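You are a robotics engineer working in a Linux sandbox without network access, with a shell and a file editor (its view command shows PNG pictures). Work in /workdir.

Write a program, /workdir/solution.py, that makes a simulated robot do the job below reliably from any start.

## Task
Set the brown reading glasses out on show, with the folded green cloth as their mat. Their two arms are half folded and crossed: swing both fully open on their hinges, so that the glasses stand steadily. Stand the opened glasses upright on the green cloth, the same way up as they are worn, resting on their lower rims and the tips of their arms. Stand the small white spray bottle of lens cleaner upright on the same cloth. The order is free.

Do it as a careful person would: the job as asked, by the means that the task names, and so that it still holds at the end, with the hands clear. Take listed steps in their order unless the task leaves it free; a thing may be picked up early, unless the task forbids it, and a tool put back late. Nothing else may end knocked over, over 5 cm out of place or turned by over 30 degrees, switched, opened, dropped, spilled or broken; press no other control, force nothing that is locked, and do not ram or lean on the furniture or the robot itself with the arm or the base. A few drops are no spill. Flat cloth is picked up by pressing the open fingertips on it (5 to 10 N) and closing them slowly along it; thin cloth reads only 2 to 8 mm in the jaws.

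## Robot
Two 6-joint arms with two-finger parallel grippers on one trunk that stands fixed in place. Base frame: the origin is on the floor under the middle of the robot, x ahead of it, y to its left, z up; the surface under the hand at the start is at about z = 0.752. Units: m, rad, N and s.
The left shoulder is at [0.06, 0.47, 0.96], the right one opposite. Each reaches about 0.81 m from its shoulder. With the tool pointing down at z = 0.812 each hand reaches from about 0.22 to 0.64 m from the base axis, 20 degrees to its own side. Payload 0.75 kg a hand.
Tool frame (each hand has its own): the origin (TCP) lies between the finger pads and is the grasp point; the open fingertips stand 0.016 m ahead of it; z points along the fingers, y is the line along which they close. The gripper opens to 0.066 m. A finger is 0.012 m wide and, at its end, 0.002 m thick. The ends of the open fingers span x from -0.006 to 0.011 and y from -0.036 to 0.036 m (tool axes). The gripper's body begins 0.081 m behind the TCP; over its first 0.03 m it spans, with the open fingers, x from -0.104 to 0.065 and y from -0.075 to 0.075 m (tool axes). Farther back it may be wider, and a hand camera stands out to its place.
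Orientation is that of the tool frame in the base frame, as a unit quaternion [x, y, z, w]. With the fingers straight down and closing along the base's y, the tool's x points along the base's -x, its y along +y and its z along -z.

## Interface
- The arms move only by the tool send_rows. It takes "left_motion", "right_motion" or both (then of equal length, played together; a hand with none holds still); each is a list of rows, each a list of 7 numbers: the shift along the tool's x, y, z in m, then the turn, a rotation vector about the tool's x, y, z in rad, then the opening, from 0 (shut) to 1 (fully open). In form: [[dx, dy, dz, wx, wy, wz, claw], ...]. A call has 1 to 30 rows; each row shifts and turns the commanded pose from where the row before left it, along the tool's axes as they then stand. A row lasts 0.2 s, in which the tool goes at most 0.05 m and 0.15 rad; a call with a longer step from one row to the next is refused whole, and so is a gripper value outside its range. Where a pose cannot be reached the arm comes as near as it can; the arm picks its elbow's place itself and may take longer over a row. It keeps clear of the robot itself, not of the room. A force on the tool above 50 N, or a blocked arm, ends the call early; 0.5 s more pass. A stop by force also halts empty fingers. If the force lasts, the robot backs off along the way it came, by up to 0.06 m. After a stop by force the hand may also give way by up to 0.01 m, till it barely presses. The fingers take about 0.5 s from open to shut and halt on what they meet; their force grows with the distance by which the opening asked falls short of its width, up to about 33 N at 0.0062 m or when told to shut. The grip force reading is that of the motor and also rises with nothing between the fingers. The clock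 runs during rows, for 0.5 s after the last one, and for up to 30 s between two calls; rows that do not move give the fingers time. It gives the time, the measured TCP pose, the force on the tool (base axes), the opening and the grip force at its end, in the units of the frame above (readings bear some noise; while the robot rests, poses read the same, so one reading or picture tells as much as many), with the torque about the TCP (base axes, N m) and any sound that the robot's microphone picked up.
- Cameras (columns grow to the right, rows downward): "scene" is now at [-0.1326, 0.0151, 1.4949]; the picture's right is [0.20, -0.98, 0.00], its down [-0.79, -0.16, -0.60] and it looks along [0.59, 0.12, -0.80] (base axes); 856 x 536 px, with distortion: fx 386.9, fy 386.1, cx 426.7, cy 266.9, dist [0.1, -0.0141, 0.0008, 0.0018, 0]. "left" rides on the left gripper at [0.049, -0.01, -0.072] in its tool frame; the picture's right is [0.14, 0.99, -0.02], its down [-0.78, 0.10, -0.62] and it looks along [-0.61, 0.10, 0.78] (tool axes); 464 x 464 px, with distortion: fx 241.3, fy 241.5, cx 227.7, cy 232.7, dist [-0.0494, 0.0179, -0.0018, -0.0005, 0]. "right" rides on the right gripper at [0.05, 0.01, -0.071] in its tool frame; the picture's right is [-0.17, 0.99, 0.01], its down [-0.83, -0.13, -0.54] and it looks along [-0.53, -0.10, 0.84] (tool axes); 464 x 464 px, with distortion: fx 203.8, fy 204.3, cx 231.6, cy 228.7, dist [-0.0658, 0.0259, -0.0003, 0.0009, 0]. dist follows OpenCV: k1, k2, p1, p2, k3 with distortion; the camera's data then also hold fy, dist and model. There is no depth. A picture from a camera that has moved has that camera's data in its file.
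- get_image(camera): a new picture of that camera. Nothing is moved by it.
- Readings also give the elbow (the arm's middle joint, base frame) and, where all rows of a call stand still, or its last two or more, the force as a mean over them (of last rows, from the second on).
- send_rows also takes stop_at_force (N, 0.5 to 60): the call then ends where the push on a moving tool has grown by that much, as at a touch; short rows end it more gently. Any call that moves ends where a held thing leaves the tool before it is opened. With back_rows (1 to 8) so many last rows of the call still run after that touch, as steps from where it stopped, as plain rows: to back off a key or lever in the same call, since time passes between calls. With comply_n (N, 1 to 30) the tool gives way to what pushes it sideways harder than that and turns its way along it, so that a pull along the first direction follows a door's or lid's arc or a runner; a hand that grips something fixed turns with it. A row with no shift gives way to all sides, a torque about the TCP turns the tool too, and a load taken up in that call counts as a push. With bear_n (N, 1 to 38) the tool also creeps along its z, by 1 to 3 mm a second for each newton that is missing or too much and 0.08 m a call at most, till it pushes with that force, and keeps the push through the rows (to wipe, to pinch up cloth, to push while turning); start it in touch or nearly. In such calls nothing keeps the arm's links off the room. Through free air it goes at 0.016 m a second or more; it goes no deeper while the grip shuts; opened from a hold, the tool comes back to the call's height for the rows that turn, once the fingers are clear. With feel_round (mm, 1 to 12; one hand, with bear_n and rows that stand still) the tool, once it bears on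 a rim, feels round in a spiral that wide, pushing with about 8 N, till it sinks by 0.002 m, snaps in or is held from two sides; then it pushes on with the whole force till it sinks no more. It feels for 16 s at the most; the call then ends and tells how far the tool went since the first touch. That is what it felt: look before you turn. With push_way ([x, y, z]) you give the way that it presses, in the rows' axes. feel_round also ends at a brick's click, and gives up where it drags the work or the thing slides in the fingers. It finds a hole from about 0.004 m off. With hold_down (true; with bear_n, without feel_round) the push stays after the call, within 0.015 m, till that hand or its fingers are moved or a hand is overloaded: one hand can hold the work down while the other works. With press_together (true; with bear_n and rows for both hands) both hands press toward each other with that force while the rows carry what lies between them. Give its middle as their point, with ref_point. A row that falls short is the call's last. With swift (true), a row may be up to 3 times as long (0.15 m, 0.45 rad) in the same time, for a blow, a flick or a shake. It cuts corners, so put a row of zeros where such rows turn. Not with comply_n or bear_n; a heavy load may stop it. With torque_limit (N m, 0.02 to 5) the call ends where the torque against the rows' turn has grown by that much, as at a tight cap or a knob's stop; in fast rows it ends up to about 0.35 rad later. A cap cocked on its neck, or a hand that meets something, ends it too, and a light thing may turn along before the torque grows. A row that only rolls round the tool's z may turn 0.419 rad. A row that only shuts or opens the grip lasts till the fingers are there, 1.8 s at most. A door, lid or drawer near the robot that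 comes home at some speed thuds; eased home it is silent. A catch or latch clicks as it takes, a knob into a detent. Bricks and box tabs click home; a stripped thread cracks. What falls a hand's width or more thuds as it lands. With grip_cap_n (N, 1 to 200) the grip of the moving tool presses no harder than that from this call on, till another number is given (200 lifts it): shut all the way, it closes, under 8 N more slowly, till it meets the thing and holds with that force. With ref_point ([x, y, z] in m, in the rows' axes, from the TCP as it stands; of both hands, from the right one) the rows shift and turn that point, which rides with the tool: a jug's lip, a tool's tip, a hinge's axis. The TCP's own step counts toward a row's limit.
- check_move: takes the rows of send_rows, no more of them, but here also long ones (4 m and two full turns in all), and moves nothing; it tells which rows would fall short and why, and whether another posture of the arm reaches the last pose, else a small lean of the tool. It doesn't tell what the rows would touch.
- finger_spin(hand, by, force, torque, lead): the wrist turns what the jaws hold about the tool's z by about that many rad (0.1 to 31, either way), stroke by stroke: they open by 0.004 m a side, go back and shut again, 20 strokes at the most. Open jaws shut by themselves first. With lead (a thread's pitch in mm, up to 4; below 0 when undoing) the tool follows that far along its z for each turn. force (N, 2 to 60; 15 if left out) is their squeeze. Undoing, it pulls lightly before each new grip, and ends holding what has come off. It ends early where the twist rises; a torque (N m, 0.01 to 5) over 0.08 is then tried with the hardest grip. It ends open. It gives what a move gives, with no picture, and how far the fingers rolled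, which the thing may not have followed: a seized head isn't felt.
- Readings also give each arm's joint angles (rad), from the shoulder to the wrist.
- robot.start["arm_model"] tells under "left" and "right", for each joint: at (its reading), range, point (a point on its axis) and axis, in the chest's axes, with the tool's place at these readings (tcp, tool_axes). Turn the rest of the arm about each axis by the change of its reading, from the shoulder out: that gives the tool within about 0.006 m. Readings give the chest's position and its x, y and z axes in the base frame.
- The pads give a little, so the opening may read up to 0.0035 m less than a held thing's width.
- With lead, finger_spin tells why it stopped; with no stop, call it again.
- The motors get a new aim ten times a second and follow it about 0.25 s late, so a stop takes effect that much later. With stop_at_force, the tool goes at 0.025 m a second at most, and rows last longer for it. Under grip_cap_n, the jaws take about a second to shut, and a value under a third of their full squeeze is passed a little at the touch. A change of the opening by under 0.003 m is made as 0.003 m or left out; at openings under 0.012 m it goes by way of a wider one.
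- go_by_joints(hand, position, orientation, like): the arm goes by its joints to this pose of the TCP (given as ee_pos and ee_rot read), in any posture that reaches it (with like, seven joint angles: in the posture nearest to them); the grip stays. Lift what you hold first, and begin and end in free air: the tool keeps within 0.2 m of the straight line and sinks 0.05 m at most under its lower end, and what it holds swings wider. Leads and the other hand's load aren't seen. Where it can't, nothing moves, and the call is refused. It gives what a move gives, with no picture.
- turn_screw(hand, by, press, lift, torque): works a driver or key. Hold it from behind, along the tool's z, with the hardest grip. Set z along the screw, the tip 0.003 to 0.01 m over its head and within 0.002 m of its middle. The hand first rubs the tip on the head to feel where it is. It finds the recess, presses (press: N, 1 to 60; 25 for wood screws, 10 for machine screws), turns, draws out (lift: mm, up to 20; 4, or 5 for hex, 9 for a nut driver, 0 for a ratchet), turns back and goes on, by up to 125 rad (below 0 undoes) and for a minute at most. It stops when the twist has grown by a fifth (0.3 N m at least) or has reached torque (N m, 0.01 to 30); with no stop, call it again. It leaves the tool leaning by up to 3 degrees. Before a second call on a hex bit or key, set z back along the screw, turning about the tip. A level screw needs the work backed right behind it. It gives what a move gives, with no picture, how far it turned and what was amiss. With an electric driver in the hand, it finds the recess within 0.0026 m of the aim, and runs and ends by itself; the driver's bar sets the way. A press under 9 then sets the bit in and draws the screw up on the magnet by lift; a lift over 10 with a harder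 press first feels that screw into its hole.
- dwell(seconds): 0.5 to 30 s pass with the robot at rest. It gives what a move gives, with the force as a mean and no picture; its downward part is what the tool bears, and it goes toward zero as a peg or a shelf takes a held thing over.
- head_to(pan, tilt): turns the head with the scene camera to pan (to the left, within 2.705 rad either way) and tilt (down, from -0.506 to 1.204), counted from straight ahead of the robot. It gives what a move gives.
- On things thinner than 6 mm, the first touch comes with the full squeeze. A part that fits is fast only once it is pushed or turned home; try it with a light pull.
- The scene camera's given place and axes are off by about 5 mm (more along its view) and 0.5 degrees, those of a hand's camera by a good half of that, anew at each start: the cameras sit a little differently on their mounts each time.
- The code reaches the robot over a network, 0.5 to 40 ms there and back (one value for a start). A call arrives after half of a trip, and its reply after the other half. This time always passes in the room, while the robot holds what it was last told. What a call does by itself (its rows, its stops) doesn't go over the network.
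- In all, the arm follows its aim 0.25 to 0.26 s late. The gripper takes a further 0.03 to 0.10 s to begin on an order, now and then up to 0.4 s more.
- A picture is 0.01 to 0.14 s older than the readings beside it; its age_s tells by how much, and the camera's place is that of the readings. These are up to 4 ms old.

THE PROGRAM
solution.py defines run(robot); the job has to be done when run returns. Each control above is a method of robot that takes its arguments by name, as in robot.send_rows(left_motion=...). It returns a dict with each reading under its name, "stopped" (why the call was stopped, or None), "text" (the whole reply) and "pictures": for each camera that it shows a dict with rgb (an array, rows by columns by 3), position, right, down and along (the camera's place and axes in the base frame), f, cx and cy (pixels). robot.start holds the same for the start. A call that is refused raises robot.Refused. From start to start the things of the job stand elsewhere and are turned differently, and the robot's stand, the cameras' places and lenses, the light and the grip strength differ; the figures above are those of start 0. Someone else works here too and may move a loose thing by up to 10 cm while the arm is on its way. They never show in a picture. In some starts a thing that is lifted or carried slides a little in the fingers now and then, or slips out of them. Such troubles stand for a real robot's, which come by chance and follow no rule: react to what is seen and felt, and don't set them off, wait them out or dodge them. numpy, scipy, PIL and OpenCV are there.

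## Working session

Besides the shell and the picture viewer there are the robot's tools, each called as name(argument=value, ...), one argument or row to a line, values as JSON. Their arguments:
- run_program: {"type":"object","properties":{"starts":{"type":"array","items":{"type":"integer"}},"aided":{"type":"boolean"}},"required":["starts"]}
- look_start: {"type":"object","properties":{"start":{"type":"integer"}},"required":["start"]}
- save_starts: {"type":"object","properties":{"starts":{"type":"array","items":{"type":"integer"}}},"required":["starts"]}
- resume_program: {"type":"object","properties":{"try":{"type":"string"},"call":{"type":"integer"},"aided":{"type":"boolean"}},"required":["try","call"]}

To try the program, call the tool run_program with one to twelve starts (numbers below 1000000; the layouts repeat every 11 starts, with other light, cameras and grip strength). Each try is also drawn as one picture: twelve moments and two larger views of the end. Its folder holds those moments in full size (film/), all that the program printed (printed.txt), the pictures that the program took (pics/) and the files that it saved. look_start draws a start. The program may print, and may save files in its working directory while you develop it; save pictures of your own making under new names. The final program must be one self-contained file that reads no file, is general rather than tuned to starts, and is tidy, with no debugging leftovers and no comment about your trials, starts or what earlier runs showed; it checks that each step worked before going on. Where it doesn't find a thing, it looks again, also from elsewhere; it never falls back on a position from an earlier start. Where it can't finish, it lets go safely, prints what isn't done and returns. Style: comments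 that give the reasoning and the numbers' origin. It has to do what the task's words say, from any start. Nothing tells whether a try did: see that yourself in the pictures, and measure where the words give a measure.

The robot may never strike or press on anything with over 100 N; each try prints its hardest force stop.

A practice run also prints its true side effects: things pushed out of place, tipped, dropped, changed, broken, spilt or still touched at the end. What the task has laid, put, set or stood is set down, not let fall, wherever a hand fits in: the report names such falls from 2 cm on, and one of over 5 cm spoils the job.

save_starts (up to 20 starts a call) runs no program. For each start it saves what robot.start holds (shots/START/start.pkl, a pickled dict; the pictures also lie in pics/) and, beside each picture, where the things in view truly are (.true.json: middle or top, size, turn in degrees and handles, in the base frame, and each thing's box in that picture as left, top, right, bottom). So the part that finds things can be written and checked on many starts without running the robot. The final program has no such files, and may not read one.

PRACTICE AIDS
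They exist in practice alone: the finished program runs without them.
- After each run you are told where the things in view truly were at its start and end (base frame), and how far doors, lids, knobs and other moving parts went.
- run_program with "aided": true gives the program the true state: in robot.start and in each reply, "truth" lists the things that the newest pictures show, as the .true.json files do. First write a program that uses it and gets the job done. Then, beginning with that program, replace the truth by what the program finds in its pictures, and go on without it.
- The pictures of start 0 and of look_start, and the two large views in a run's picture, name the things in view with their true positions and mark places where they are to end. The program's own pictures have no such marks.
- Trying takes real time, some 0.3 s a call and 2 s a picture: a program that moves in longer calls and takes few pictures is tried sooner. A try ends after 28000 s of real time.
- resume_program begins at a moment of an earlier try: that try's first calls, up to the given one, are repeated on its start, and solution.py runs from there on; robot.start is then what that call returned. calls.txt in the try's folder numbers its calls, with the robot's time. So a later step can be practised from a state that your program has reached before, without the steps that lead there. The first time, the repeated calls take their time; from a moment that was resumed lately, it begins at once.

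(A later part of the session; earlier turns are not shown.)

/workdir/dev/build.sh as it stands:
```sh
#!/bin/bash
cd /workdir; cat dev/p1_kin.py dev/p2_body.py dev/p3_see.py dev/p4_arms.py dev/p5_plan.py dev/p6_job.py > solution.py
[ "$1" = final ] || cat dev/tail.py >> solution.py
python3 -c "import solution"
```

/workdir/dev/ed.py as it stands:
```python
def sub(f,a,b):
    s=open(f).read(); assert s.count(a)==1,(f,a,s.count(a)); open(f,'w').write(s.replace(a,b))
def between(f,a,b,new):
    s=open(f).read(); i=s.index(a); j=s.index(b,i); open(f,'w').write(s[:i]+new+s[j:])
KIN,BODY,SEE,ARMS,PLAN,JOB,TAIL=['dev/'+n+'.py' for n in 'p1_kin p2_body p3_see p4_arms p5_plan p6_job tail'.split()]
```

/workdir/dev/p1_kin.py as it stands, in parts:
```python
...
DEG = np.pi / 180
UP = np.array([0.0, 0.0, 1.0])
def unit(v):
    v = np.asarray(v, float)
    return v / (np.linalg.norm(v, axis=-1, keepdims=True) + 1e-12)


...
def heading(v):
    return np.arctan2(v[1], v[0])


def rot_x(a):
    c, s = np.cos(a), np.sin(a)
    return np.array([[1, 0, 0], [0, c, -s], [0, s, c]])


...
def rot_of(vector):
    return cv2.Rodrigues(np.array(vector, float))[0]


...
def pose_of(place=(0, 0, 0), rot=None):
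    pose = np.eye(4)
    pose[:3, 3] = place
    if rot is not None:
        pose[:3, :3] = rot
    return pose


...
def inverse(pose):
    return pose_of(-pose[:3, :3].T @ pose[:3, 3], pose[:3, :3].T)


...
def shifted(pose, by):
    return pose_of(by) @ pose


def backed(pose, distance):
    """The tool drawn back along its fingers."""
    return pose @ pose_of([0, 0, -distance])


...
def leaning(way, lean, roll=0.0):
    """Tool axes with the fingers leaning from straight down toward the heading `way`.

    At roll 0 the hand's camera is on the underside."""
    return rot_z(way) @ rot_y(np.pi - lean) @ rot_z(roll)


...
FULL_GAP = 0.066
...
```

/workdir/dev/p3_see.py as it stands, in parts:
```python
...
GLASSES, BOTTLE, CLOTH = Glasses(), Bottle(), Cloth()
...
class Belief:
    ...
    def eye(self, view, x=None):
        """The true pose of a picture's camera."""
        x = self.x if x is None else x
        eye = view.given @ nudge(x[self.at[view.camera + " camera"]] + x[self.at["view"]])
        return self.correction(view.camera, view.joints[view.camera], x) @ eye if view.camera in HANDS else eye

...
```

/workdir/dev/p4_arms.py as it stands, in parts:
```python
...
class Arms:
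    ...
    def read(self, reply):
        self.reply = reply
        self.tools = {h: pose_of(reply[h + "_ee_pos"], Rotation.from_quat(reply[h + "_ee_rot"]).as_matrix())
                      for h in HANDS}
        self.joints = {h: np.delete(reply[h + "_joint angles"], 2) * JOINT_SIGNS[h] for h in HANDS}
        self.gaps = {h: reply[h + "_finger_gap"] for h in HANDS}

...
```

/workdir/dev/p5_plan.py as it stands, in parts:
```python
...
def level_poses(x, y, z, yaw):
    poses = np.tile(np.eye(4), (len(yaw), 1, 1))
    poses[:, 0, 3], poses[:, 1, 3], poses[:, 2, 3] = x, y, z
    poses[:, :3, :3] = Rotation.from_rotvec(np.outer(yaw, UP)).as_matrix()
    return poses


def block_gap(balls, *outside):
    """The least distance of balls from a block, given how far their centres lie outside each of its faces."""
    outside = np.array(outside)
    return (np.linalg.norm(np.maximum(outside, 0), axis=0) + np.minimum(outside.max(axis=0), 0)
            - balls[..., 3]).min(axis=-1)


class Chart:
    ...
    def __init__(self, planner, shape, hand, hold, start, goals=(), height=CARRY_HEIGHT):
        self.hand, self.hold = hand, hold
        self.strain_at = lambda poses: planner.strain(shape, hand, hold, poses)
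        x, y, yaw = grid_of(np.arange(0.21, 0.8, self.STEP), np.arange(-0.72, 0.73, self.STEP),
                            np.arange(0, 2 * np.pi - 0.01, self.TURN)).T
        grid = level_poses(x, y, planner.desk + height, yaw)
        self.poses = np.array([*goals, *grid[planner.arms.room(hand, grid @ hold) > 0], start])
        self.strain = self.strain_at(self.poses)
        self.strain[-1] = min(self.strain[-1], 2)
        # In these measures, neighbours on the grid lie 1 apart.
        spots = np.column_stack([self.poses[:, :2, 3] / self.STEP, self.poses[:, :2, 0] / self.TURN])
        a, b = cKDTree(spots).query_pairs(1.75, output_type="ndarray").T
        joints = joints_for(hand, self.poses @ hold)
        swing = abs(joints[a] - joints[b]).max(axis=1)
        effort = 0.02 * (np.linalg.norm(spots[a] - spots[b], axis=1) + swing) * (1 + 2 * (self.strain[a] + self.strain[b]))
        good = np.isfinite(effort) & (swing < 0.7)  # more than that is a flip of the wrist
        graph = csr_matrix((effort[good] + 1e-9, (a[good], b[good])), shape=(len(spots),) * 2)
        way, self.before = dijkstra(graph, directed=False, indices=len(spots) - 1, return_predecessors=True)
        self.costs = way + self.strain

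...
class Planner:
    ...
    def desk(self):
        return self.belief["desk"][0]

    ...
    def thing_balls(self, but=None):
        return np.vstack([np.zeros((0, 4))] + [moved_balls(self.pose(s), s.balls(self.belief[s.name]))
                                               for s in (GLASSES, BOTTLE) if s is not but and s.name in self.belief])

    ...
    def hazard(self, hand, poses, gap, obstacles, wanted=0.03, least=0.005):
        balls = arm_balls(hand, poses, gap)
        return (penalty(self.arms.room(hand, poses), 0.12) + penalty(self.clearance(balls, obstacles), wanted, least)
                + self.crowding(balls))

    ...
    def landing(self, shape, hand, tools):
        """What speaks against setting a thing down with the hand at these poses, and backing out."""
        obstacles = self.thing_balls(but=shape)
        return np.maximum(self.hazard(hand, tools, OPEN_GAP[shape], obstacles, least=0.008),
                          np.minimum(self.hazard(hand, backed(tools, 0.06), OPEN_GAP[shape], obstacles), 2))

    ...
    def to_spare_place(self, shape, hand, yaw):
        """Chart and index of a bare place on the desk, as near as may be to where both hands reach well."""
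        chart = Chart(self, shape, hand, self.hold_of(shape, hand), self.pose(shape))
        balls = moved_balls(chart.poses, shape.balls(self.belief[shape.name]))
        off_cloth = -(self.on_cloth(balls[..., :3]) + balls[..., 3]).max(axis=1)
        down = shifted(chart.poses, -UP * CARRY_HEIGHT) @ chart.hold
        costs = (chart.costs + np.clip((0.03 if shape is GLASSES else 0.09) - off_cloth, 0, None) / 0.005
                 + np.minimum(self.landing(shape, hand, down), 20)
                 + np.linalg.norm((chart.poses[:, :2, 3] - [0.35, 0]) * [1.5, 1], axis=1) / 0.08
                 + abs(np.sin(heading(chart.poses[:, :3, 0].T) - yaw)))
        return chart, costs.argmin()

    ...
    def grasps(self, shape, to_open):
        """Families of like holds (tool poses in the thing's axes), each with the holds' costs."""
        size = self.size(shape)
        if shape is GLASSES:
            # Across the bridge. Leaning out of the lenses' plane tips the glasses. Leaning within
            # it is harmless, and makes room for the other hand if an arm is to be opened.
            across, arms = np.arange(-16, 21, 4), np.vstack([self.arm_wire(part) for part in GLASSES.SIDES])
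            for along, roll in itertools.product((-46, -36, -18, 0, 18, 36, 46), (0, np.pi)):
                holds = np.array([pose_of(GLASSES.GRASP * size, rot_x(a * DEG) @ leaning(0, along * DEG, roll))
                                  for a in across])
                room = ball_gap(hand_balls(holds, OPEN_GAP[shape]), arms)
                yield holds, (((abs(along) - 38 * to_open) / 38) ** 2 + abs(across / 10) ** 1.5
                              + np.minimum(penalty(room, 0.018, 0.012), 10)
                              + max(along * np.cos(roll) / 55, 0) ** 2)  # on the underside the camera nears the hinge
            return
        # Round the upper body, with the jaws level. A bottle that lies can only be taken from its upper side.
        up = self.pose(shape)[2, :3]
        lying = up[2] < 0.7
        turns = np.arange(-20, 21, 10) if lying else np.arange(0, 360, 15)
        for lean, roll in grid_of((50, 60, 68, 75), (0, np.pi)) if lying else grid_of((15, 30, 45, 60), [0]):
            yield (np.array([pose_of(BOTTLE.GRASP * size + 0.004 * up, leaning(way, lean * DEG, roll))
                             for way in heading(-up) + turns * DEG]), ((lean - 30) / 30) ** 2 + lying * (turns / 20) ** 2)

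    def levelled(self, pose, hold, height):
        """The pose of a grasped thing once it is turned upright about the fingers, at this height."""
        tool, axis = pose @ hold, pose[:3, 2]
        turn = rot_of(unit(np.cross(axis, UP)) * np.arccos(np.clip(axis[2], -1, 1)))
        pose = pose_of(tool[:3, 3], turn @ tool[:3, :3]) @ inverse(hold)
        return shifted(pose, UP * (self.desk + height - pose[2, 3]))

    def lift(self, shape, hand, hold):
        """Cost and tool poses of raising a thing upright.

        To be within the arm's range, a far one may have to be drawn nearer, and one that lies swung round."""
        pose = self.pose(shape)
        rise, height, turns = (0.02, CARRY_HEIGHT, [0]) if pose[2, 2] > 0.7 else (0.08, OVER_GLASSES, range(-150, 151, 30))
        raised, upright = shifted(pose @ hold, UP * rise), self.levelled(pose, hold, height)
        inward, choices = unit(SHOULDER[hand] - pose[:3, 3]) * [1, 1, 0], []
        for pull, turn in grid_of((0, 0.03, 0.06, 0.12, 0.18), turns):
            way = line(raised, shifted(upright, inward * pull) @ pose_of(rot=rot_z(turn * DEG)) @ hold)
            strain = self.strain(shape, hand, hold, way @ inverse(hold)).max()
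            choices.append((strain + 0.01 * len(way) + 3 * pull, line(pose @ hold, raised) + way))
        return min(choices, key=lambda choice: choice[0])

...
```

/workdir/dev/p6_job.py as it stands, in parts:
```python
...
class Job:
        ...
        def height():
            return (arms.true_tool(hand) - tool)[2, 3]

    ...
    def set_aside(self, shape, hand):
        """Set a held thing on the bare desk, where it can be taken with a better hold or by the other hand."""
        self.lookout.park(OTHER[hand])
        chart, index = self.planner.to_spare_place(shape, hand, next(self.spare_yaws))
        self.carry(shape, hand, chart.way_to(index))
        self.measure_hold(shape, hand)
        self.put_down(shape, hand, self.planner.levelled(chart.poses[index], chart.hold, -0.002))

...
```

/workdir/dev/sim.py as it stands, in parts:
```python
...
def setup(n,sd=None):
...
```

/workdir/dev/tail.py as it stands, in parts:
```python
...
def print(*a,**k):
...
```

```bash
cd /workdir && python3 - <<'E'
exec(open('dev/ed.py').read())
sub(PLAN,'''        grid = level_poses(x, y, planner.desk + height, yaw)
''','''        grid = level_poses(x, y, planner.desk + height, yaw) @ attitude(hold)
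''')
sub(PLAN,'''def block_gap(''','''def attitude(hold):
    """How a thing is carried and set down: upright, unless that would lay the hand on the desk; then on its side."""
    return np.eye(4) if -hold[2, 2] > np.cos(80 * DEG) else pose_of(UP * BOTTLE.RADIUS, rot_x(np.pi / 2))


def block_gap(''')
between(PLAN,'        # Round the upper body','    def lift(','''        # Round the upper body, with the jaws level.
        up = self.pose(shape)[2, :3]
        if up[2] > 0.7:
            turns, rolls, costs = np.arange(0, 360, 15), [0], {15: 0.25, 30: 0, 45: 0.25, 60: 1}
        else:  # A bottle that lies is taken from above. From the foot's side it can only be laid down in a better place.
            turns, rolls = np.arange(-20, 21, 10), [0, np.pi]
            costs = {50: 0.5, 60: 1, 70: 2, 90: 1, 105: 1, 120: 1.5}
        for lean, roll in itertools.product(costs, rolls):
            holds = np.array([pose_of(BOTTLE.GRASP * size + 0.004 * up, leaning(way, lean * DEG, roll))
                              for way in heading(-up) + turns * DEG])
            yield holds, costs[lean] + (holds[:, :3, 1] @ up / 0.3) ** 2

    def levelled(self, pose, hold, height):
        """The pose of a grasped thing once it is turned about the fingers to how it is carried, at this height."""
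        tool, rest = pose @ hold, attitude(hold)
        top = pose[:3, :3] @ rest[2, :3]
        turn = rot_of(unit(np.cross(top, UP)) * np.arccos(np.clip(top[2], -1, 1)))
        pose = pose_of(tool[:3, 3], turn @ tool[:3, :3]) @ inverse(hold)
        return shifted(pose, UP * (self.desk + height + rest[2, 3] - pose[2, 3]))

''')
sub(PLAN,'np.minimum(self.landing(shape, hand, down), 20)','np.minimum(self.landing(shape, hand, down), 100)')
sub(PLAN,'''        """Cost and tool poses of raising a thing upright.
''','''        """Cost and tool poses of raising a thing to how it is carried.
''')
E
dev/build.sh; R="r100 r101 r102"; (timeout 570 python3 dev/sim.py h0 $R > /tmp/s0 2>&1 &  timeout 570 python3 dev/sim.py h1 $R > /tmp/s1 2>&1; wait); cat /tmp/s0 /tmp/s1 | cut -c1-200
```

```text
0 r101 ok Bl c(inf) aside Br c(inf) aside Br c(4.8) | plate -5@c(4.8)
0 r102 ok Bl c(1.4) | room -121@c(1.4)
1 r100 ok Bl c(inf) aside Bl c(inf) aside Br c(inf) aside Bl c(0.4) |
1 r102 SETBACK no hand reaches the bottle B |
2 r101 SETBACK no hand reaches the bottle B |
2 r102 STUCK Bl c(inf) aside Bl c(inf) aside Bl c(inf) aside Bl c(inf) aside Bl c(inf) aside |
14 r101 ok Bl c(inf) aside Br c(0.3) | plate -20@aside
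4 r100 ok Bl c(inf) aside Bl c(1.7) | room -208@B
4 r102 ok Bl c(inf) aside Bl c(1.7) | room -208@B
5 r100 SETBACK no hand reaches the bottle B |
7 r102 ok Bl c(1.0) | room -96@B
8 r101 SETBACK no hand reaches the bottle B |
218 r102 SETBACK no hand reaches the bottle B |
109 r100 ok Bl c(inf) aside Bl c(1.4) | plate -5@aside
109 r101 ok Bl c(inf) aside Bl c(inf) aside Br c(inf) aside Bl c(1.5) | plate -5@aside
109 r102 STUCK Bl c(inf) aside Bl c(inf) aside Bl c(inf) aside Br c(inf) aside Bl c(inf) aside |
220 r100 ok Bl c(inf) aside Bl c(inf) aside Br c(inf) aside Bl c(1.2) |
220 r101 SETBACK no hand reaches the bottle B |
220 r102 SETBACK no hand reaches the bottle B |
12 r100 SETBACK no hand reaches the bottle B |
12 r102 ok Bl c(inf) aside Br c(inf) aside Br c(4.3) | clutter 10@Bblue 
3 r100 STUCK Bl c(inf) aside Bl c(inf) aside Bl c(inf) aside Bl c(inf) aside Bl c(inf) aside |
3 r101 ok Br c(0.9) | plate -13@B
3 r102 ok Bl c(inf) aside Br c(inf) aside Br c(inf) aside Br c(inf) aside Br c(1.2) |
223 r100 ok Bl c(inf) aside Bl c(inf) aside Bl c(inf) aside Bl c(inf) aside Bl c(inf) aside | plate -5@aside
223 r101 ok Bl c(inf) aside Bl c(inf) aside Bl c(inf) aside Bl c(inf) aside Bl c(inf) aside | plate -5@aside
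223 r102 ok Bl c(inf) aside Bl c(inf) aside Bl c(inf) aside Bl c(inf) aside Bl c(inf) aside | plate -5@aside
15 r100 STUCK Bl c(inf) aside Bl c(inf) aside Bl c(inf) aside Bl c(inf) aside Bl c(inf) aside |
15 r101 STUCK Bl c(inf) aside Bl c(inf) aside Bl c(inf) aside Bl c(inf) aside Bl c(inf) aside |
15 r102 SETBACK no hand reaches the bottle B |
17 r100 ok Bl c(0.8) | room -113@c(0.8)
17 r102 ok Bl c(0.7) | room -113@c(0.7)
18 r100 SETBACK no hand reaches the bottle B |
18 r101 SETBACK no hand reaches the bottle B |
9 r102 ok Bl c(inf) aside Bl c(inf) aside Bl c(inf) aside Bl c(inf) aside Br c(3.3) |
10 r100 ok Br c(inf) aside Bl c(1.2) | room -49@B
```

```bash
cd /workdir && cat > dev/t28.py <<'E'
import sys; sys.argv=['','lib','0']; exec(open('dev/sim.py').read()); setup(0); P=J.planner; B=J.belief; B.x[B.at['glasses'][0]]=2
for x,y in((.35,0),(.35,.1),(.35,.2),(.42,.1),(.42,.2),(.42,.3),(.45,.4),(.5,.2)):
    o=[]
    for yaw in range(0,360,30):
        B.x[B.at['bottle']]=[x,y,P.desk+.016,yaw*DEG,0,np.pi/2,1]; pose=P.pose(BOTTLE); best=(99,0)
        for holds,costs in P.grasps(BOTTLE,False):
            if -holds[0,2,2]<.45: continue
            c=costs+np.max([P.hazard('left',p,FULL_GAP,P.thing_balls(but=BOTTLE)) for p in(pose@holds,backed(pose@holds,.07),shifted(pose@holds,UP*.035))],axis=0)
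            if np.isfinite(c.min()): best=min(best,(c.min()+min(P.lift(BOTTLE,'left',holds[c.argmin()])[0],50),0))
        o.append(f'{best[0]:4.1f}')
    print(x,y,*o)
E
python3 dev/t28.py
```

```text
0.35 0 99.0 99.0 99.0 99.0  1.1  0.7  0.7  2.0  1.2  1.3  1.2 99.0
0.35 0.1  2.5 99.0 99.0  1.9  1.1  1.2  0.7  1.1  1.4  1.3  1.2  0.7
0.35 0.2  0.7  1.2  1.2  1.9  4.1  8.7  3.9  1.3  1.5  1.3  1.2  0.7
0.42 0.1 99.0 99.0 99.0 99.0  3.2  1.2  1.4  1.4  1.1  0.7  0.7  1.0
0.42 0.2  1.2 99.0 99.0 14.8  7.5 12.6  9.7  7.9  2.4  0.7  0.8  0.9
0.42 0.3  5.3  8.6 13.7 23.0 23.4 22.1 22.1 14.3  9.5  5.1  4.9  5.1
0.45 0.4 28.4 28.3 29.0 33.8 29.6 28.5 28.4 23.0 15.5 11.7 14.9 22.8
0.5 0.2  2.5 99.0 99.0 99.0 21.9 15.6 12.8 12.1  4.2  1.5  0.8  1.0
```

```bash
cd /workdir && python3 - <<'E'
exec(open('dev/ed.py').read())
sub(PLAN,'costs = {50: 0.5, 60: 1, 70: 2, 90: 1, 105: 1, 120: 1.5}','costs = {50: 0.5, 60: 1, 68: 3, 90: 3, 105: 3, 120: 3.5}')
sub(JOB,'''        chart, index = self.planner.to_spare_place(shape, hand, next(self.spare_yaws))
''','''        # A bottle that has to be laid down is best raised again from across the desk.
        chart, index = self.planner.to_spare_place(shape, hand, next(self.spare_yaws) if shape is GLASSES else 0.0)
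''')
E
dev/build.sh; R="r100 r101 r102"; (timeout 570 python3 dev/sim.py h0 $R > /tmp/s0 2>&1 &  timeout 570 python3 dev/sim.py h1 $R > /tmp/s1 2>&1; wait); cat /tmp/s0 /tmp/s1 | cut -c1-200
```

```text
0 r101 ok Bl c(inf) aside Br c(4.8) | plate -5@c(4.8)
0 r102 ok Bl c(1.4) | room -121@c(1.4)
1 r102 SETBACK no hand reaches the bottle B |
2 r101 SETBACK no hand reaches the bottle B |
14 r101 ok Bl c(inf) aside Br c(0.3) | plate -4@aside
5 r100 SETBACK no hand reaches the bottle B |
7 r102 ok Bl c(1.0) | room -96@B
8 r101 SETBACK no hand reaches the bottle B |
218 r102 SETBACK no hand reaches the bottle B |
220 r101 SETBACK no hand reaches the bottle B |
220 r102 SETBACK no hand reaches the bottle B |
12 r100 SETBACK no hand reaches the bottle B |
12 r101 ok Bl c(inf) aside Br c(inf) aside Bl c(0.5) | plate -2@aside
12 r102 ok Bl c(inf) aside Br c(3.4) | clutter 10@Bblue 
3 r100 STUCK Bl c(inf) aside Bl c(inf) aside Bl c(inf) aside Bl c(inf) aside Bl c(inf) aside |
3 r101 ok Br c(0.9) | plate -13@B
223 r102 ok Bl c(inf) aside Br c(inf) aside Bl c(0.9) | plate -42@aside
15 r100 ok Bl c(inf) aside Bl c(inf) aside Bl c(1.2) | room -132@aside
15 r102 SETBACK no hand reaches the bottle B |
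17 r100 ok Bl c(0.8) | room -113@c(0.8)
17 r102 ok Bl c(0.7) | room -113@c(0.7)
18 r100 SETBACK no hand reaches the bottle B |
18 r101 SETBACK no hand reaches the bottle B |
10 r100 ok Br c(inf) aside Bl c(1.2) | room -49@B
10 r102 SETBACK no hand reaches the bottle B |
```

```bash
cd /workdir && sed -i 's/^OPEN_GAP = .*/OPEN_GAP = {GLASSES: 0.026, BOTTLE: 0.058}/' dev/p5_plan.py && dev/build.sh
```

```text
(no output)
```

run_program(
  starts=[300,301,302,303,304,305,306,307],
  aided=true,
)

```text
start 300: the simulator could not run this start; take another

start 301: the simulator could not run this start; take another

start 302: the program ran to its end; ended at 259 s after 138 calls; force stops 0; side effects: none; picture: runs/033_start302/film.png
truly, at the start (base frame, m): reading glasses left temple middle [0.541, -0.18, 0.814], turned to 41.8 degrees (shut 84.0, open 0.0); reading glasses right temple middle [0.535, -0.208, 0.814], turned to 35.8 degrees (shut 88.0, open 0.0); reading glasses middle [0.609, -0.19, 0.814], turned 91.0 degrees; folded cleaning cloth middle [0.372, 0.058, 0.8]; spray bottle middle [0.63, -0.056, 0.835], turned -110.0 degrees; spray cap middle [0.63, -0.056, 0.894], turned -110.0 degrees; spray pump middle [0.63, -0.056, 0.843], turned -110.0 degrees
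truly, at the end (base frame, m): reading glasses left temple middle [0.449, 0.066, 0.825], turned to 0.0 degrees (shut 84.0, open 0.0); reading glasses right temple middle [0.317, 0.094, 0.83], turned to 0.0 degrees (shut 88.0, open 0.0); reading glasses middle [0.364, -0.01, 0.827], turned -12.0 degrees; folded cleaning cloth middle [0.372, 0.058, 0.799]; spray bottle middle [0.372, 0.061, 0.846], turned -136.0 degrees; cleaner start button middle [0.52, -0.653, 0.878], slid to -0.0 (shut 0.0, open 0.002); cleaner lid middle [0.589, -0.595, 0.887], turned to -0.0 degrees (shut 0.0, open 98.0); ultrasonic cleaner middle [0.578, -0.595, 0.834], turned -94.0 degrees; lens brush middle [0.641, -0.428, 0.798], turned -12.0 degrees
truly, parts that move: reading glasses left temple turns from 84 (shut) to 0 (open) degrees: 41.8 at the start, -0 to 47 on the way, 0 at the end; reading glasses right temple turns from 88 (shut) to 0 (open) degrees: 35.8 at the start, -0 to 35.8 on the way, 0 at the end; cleaner lid turns from 0 (shut) to 98 (open) degrees: -0 at the start, -0 to -0 on the way, -0 at the end; cleaner start button slides from 0 (shut) to 2 (open) mm: -0 at the start, -0 to -0 on the way, -0 at the end; thumb stick turns from 0 (shut) to 20 (open) degrees: 0 at the start, 0 to 0 on the way, 0 at the end; blue glasses case lid turns from 0 (shut) to 100 (open) degrees: 100 at the start, 100 to 100 on the way, 100 at the end; spray button slides from 0 (shut) to 4 (open) mm: -0 at the start, -0 to -0 on the way, -0 at the end; lower controller button slides from 0 (shut) to 2 (open) mm: -0 at the start, -0 to -0 on the way, -0 at the end
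Done.
TRUE feet [8 9 5 6] z 16 tilt [2 1] fold [0.0 0.0] bottle tilt 2 in 68
cpu 28 desk 0.7891 [0.6 0.7 -0.7 0.4 1.5 -2.7] [-1.3 0.1 -0.0 4.0 -1.1 3.9]

start 303: the simulator could not run this start; take another

start 304: the program ran to its end; ended at 236 s after 118 calls; force stops 0; side effects: none; picture: runs/033_start304/film.png
truly, at the start (base frame, m): reading glasses left temple middle [0.621, -0.327, 0.801], turned to 41.5 degrees (shut 84.0, open 0.0); reading glasses right temple middle [0.594, -0.324, 0.801], turned to 35.8 degrees (shut 88.0, open 0.0); reading glasses middle [0.615, -0.393, 0.802], turned 3.0 degrees; folded cleaning cloth middle [0.391, -0.152, 0.789]; spray bottle middle [0.617, -0.219, 0.824], turned -119.0 degrees; spray cap middle [0.617, -0.219, 0.883], turned -119.0 degrees; spray pump middle [0.617, -0.219, 0.832], turned -119.0 degrees
truly, at the end (base frame, m): reading glasses left temple middle [0.436, -0.188, 0.818], turned to 0.2 degrees (shut 84.0, open 0.0); reading glasses right temple middle [0.37, -0.079, 0.817], turned to -0.0 degrees (shut 88.0, open 0.0); reading glasses middle [0.329, -0.178, 0.817], turned -59.0 degrees; folded cleaning cloth middle [0.391, -0.152, 0.788]; spray bottle middle [0.395, -0.15, 0.834], turned 94.0 degrees; spray cap middle [0.399, -0.148, 0.893], turned 94.0 degrees; spray pump middle [0.395, -0.15, 0.842], turned 94.0 degrees
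truly, parts that move: reading glasses left temple turns from 84 (shut) to 0 (open) degrees: 41.5 at the start, -0 to 41.7 on the way, 0.2 at the end; reading glasses right temple turns from 88 (shut) to 0 (open) degrees: 35.8 at the start, -0 to 35.8 on the way, -0 at the end; blue glasses case lid turns from 0 (shut) to 100 (open) degrees: 100 at the start, 100 to 100 on the way, 100 at the end; thumb stick turns from 0 (shut) to 20 (open) degrees: 0 at the start, 0 to 0 on the way, 0 at the end; cleaner lid turns from 0 (shut) to 98 (open) degrees: -0 at the start, -0 to -0 on the way, -0 at the end; spray button slides from 0 (shut) to 4 (open) mm: -0 at the start, -0 to -0 on the way, -0 at the end; lower controller button slides from 0 (shut) to 2 (open) mm: -0 at the start, -0 to -0 on the way, -0 at the end; grey sunglasses right temple turns from 88 (shut) to 0 (open) degrees: 88.4 at the start, 88.4 to 88.4 on the way, 88.4 at the end
Done.
TRUE feet [12 11 12 10] z 18 tilt [-0 1] fold [0.2 -0.0] bottle tilt 4 in 68
cpu 27 desk 0.7809 [-0.1 0.4 -0.2 3.2 -0.1 -2.4] [0.3 -0.2 0.1 2.4 -4.4 0.7]

start 305: the program ran to its end; ended at 281 s after 148 calls; force stops 0; side effects: none; picture: runs/033_start305/film.png
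truly, at the start (base frame, m): reading glasses left temple middle [0.687, -0.25, 0.823], turned to 35.5 degrees (shut 84.0, open 0.0); reading glasses right temple middle [0.709, -0.234, 0.823], turned to 41.4 degrees (shut 88.0, open 0.0); reading glasses middle [0.673, -0.18, 0.823], turned -155.0 degrees; folded cleaning cloth middle [0.41, -0.047, 0.81]; spray bottle middle [0.644, -0.068, 0.846], turned -122.0 degrees; spray cap middle [0.644, -0.068, 0.905], turned -122.0 degrees; spray pump middle [0.644, -0.068, 0.854], turned -122.0 degrees; lens brush middle [0.712, -0.367, 0.808], turned 29.0 degrees; cleaner lid middle [0.664, -0.615, 0.899], turned to -0.0 degrees (shut 0.0, open 98.0); ultrasonic cleaner middle [0.653, -0.616, 0.845], turned -86.0 degrees
truly, at the end (base frame, m): reading glasses left temple middle [0.46, -0.107, 0.836], turned to 0.0 degrees (shut 84.0, open 0.0); reading glasses right temple middle [0.408, 0.008, 0.836], turned to 0.0 degrees (shut 88.0, open 0.0); reading glasses middle [0.356, -0.084, 0.835], turned -66.0 degrees; folded cleaning cloth middle [0.41, -0.047, 0.809]; spray bottle middle [0.42, -0.047, 0.857], turned -16.0 degrees; spray cap middle [0.42, -0.047, 0.917], turned -16.0 degrees; spray pump middle [0.42, -0.047, 0.865], turned -16.0 degrees; cleaner lid middle [0.664, -0.615, 0.899], turned to -0.0 degrees (shut 0.0, open 98.0); cleaner start button middle [0.604, -0.682, 0.889], slid to -0.0 (shut 0.0, open 0.002)
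truly, parts that move: reading glasses left temple turns from 84 (shut) to 0 (open) degrees: 35.5 at the start, -0 to 35.5 on the way, 0 at the end; reading glasses right temple turns from 88 (shut) to 0 (open) degrees: 41.4 at the start, -0 to 43.3 on the way, 0 at the end; cleaner lid turns from 0 (shut) to 98 (open) degrees: -0 at the start, -0 to -0 on the way, -0 at the end; brown glasses case lid turns from 0 (shut) to 94 (open) degrees: 94 at the start, 94 to 94 on the way, 94 at the end; black glasses case lid turns from 0 (shut) to 90 (open) degrees: 90 at the start, 90 to 90 on the way, 90 at the end; cleaner start button slides from 0 (shut) to 2 (open) mm: -0 at the start, -0 to -0 on the way, -0 at the end; blue glasses case lid turns from 0 (shut) to 100 (open) degrees: 100 at the start, 100 to 100 on the way, 100 at the end; thumb stick turns from 0 (shut) to 20 (open) degrees: 0 at the start, 0 to 0 on the way, 0 at the end
Done.
TRUE feet [12 14 11 13] z 16 tilt [-0 1] fold [0.0 0.0] bottle tilt 0 in 74
cpu 32 desk 0.8003 [-1.1 0.2 -0.2 2.7 -0.9 -1.5] [-1.6 0.4 -0.6 3.3 1.3 0.8]

start 306: the program ran to its end; ended at 233 s after 119 calls; force stops 0; side effects: none; picture: runs/033_start306/film.png
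truly, at the start (base frame, m): reading glasses left temple middle [0.477, -0.057, 0.734], turned to 41.4 degrees (shut 84.0, open 0.0); reading glasses right temple middle [0.504, -0.058, 0.734], turned to 35.5 degrees (shut 88.0, open 0.0); reading glasses middle [0.476, 0.007, 0.735], turned -170.0 degrees; folded cleaning cloth middle [0.294, 0.175, 0.721]; spray bottle middle [0.488, 0.143, 0.753], turned -88.0 degrees; spray cap middle [0.488, 0.143, 0.808], turned -88.0 degrees; spray pump middle [0.488, 0.143, 0.761], turned -88.0 degrees; grey sunglasses middle [0.614, 0.24, 0.729], turned -95.0 degrees; blue glasses case middle [0.608, 0.241, 0.723], turned -94.0 degrees; blue glasses case lid middle [0.658, 0.238, 0.759], turned to 100.0 degrees (shut 0.0, open 100.0); cleaner lid middle [0.542, -0.37, 0.802], turned to -0.0 degrees (shut 0.0, open 98.0); lens brush middle [0.591, -0.201, 0.719], turned -72.0 degrees; ultrasonic cleaner middle [0.532, -0.371, 0.753], turned -86.0 degrees; cleaner start button middle [0.488, -0.432, 0.793], slid to -0.0 (shut 0.0, open 0.001); black sunglasses middle [0.681, 0.416, 0.734], turned -81.0 degrees; black glasses case middle [0.673, 0.417, 0.728], turned -79.0 degrees
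truly, at the end (base frame, m): reading glasses left temple middle [0.34, 0.129, 0.749], turned to 0.0 degrees (shut 84.0, open 0.0); reading glasses right temple middle [0.283, 0.239, 0.748], turned to 0.2 degrees (shut 88.0, open 0.0); reading glasses middle [0.237, 0.145, 0.748], turned -62.0 degrees; folded cleaning cloth middle [0.294, 0.175, 0.721]; spray bottle middle [0.292, 0.174, 0.764], turned -113.0 degrees; cleaner start button middle [0.488, -0.432, 0.793], slid to -0.0 (shut 0.0, open 0.001); cleaner lid middle [0.542, -0.37, 0.802], turned to -0.0 degrees (shut 0.0, open 98.0); refill cap middle [0.481, -0.611, 0.806], turned -74.0 degrees; keyboard middle [0.72, -0.424, 0.99], turned -84.0 degrees; ultrasonic cleaner middle [0.532, -0.371, 0.753], turned -86.0 degrees; brown glasses case lid middle [0.593, 0.582, 0.761], turned to 94.0 degrees (shut 0.0, open 94.0); silver sunglasses middle [0.556, 0.571, 0.73], turned -72.0 degrees; refill bottle middle [0.481, -0.611, 0.762], turned -74.0 degrees; spray button middle [0.291, 0.174, 0.821], slid to -0.0 (shut 0.0, open 0.004); spray cap middle [0.291, 0.174, 0.818], turned -113.0 degrees; brown glasses case middle [0.549, 0.569, 0.723], turned -73.0 degrees
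truly, parts that move: reading glasses left temple turns from 84 (shut) to 0 (open) degrees: 41.4 at the start, -0 to 41.9 on the way, 0 at the end; reading glasses right temple turns from 88 (shut) to 0 (open) degrees: 35.5 at the start, 0.2 to 35.5 on the way, 0.2 at the end; blue glasses case lid turns from 0 (shut) to 100 (open) degrees: 100 at the start, 100 to 100 on the way, 100 at the end; cleaner lid turns from 0 (shut) to 98 (open) degrees: -0 at the start, -0 to -0 on the way, -0 at the end; cleaner start button slides from 0 (shut) to 1 (open) mm: -0 at the start, -0 to -0 on the way, -0 at the end; thumb stick turns from 0 (shut) to 20 (open) degrees: -0 at the start, -0 to -0 on the way, -0 at the end; brown glasses case lid turns from 0 (shut) to 94 (open) degrees: 94 at the start, 94 to 94 on the way, 94 at the end; speaker power button slides from 0 (shut) to 1 (open) mm: -0 at the start, -0 to -0 on the way, -0 at the end
Done.
TRUE feet [6 7 7 5] z 16 tilt [-0 1] fold [0.0 0.2] bottle tilt 1 in 63
cpu 29 desk 0.7143 [0.2 -0.3 0.2 -0.9 -0.5 -0.1] [0.7 0.7 -0.9 -1.4 -0.3 -1.5]

start 307: the simulator could not run this start; take another
```

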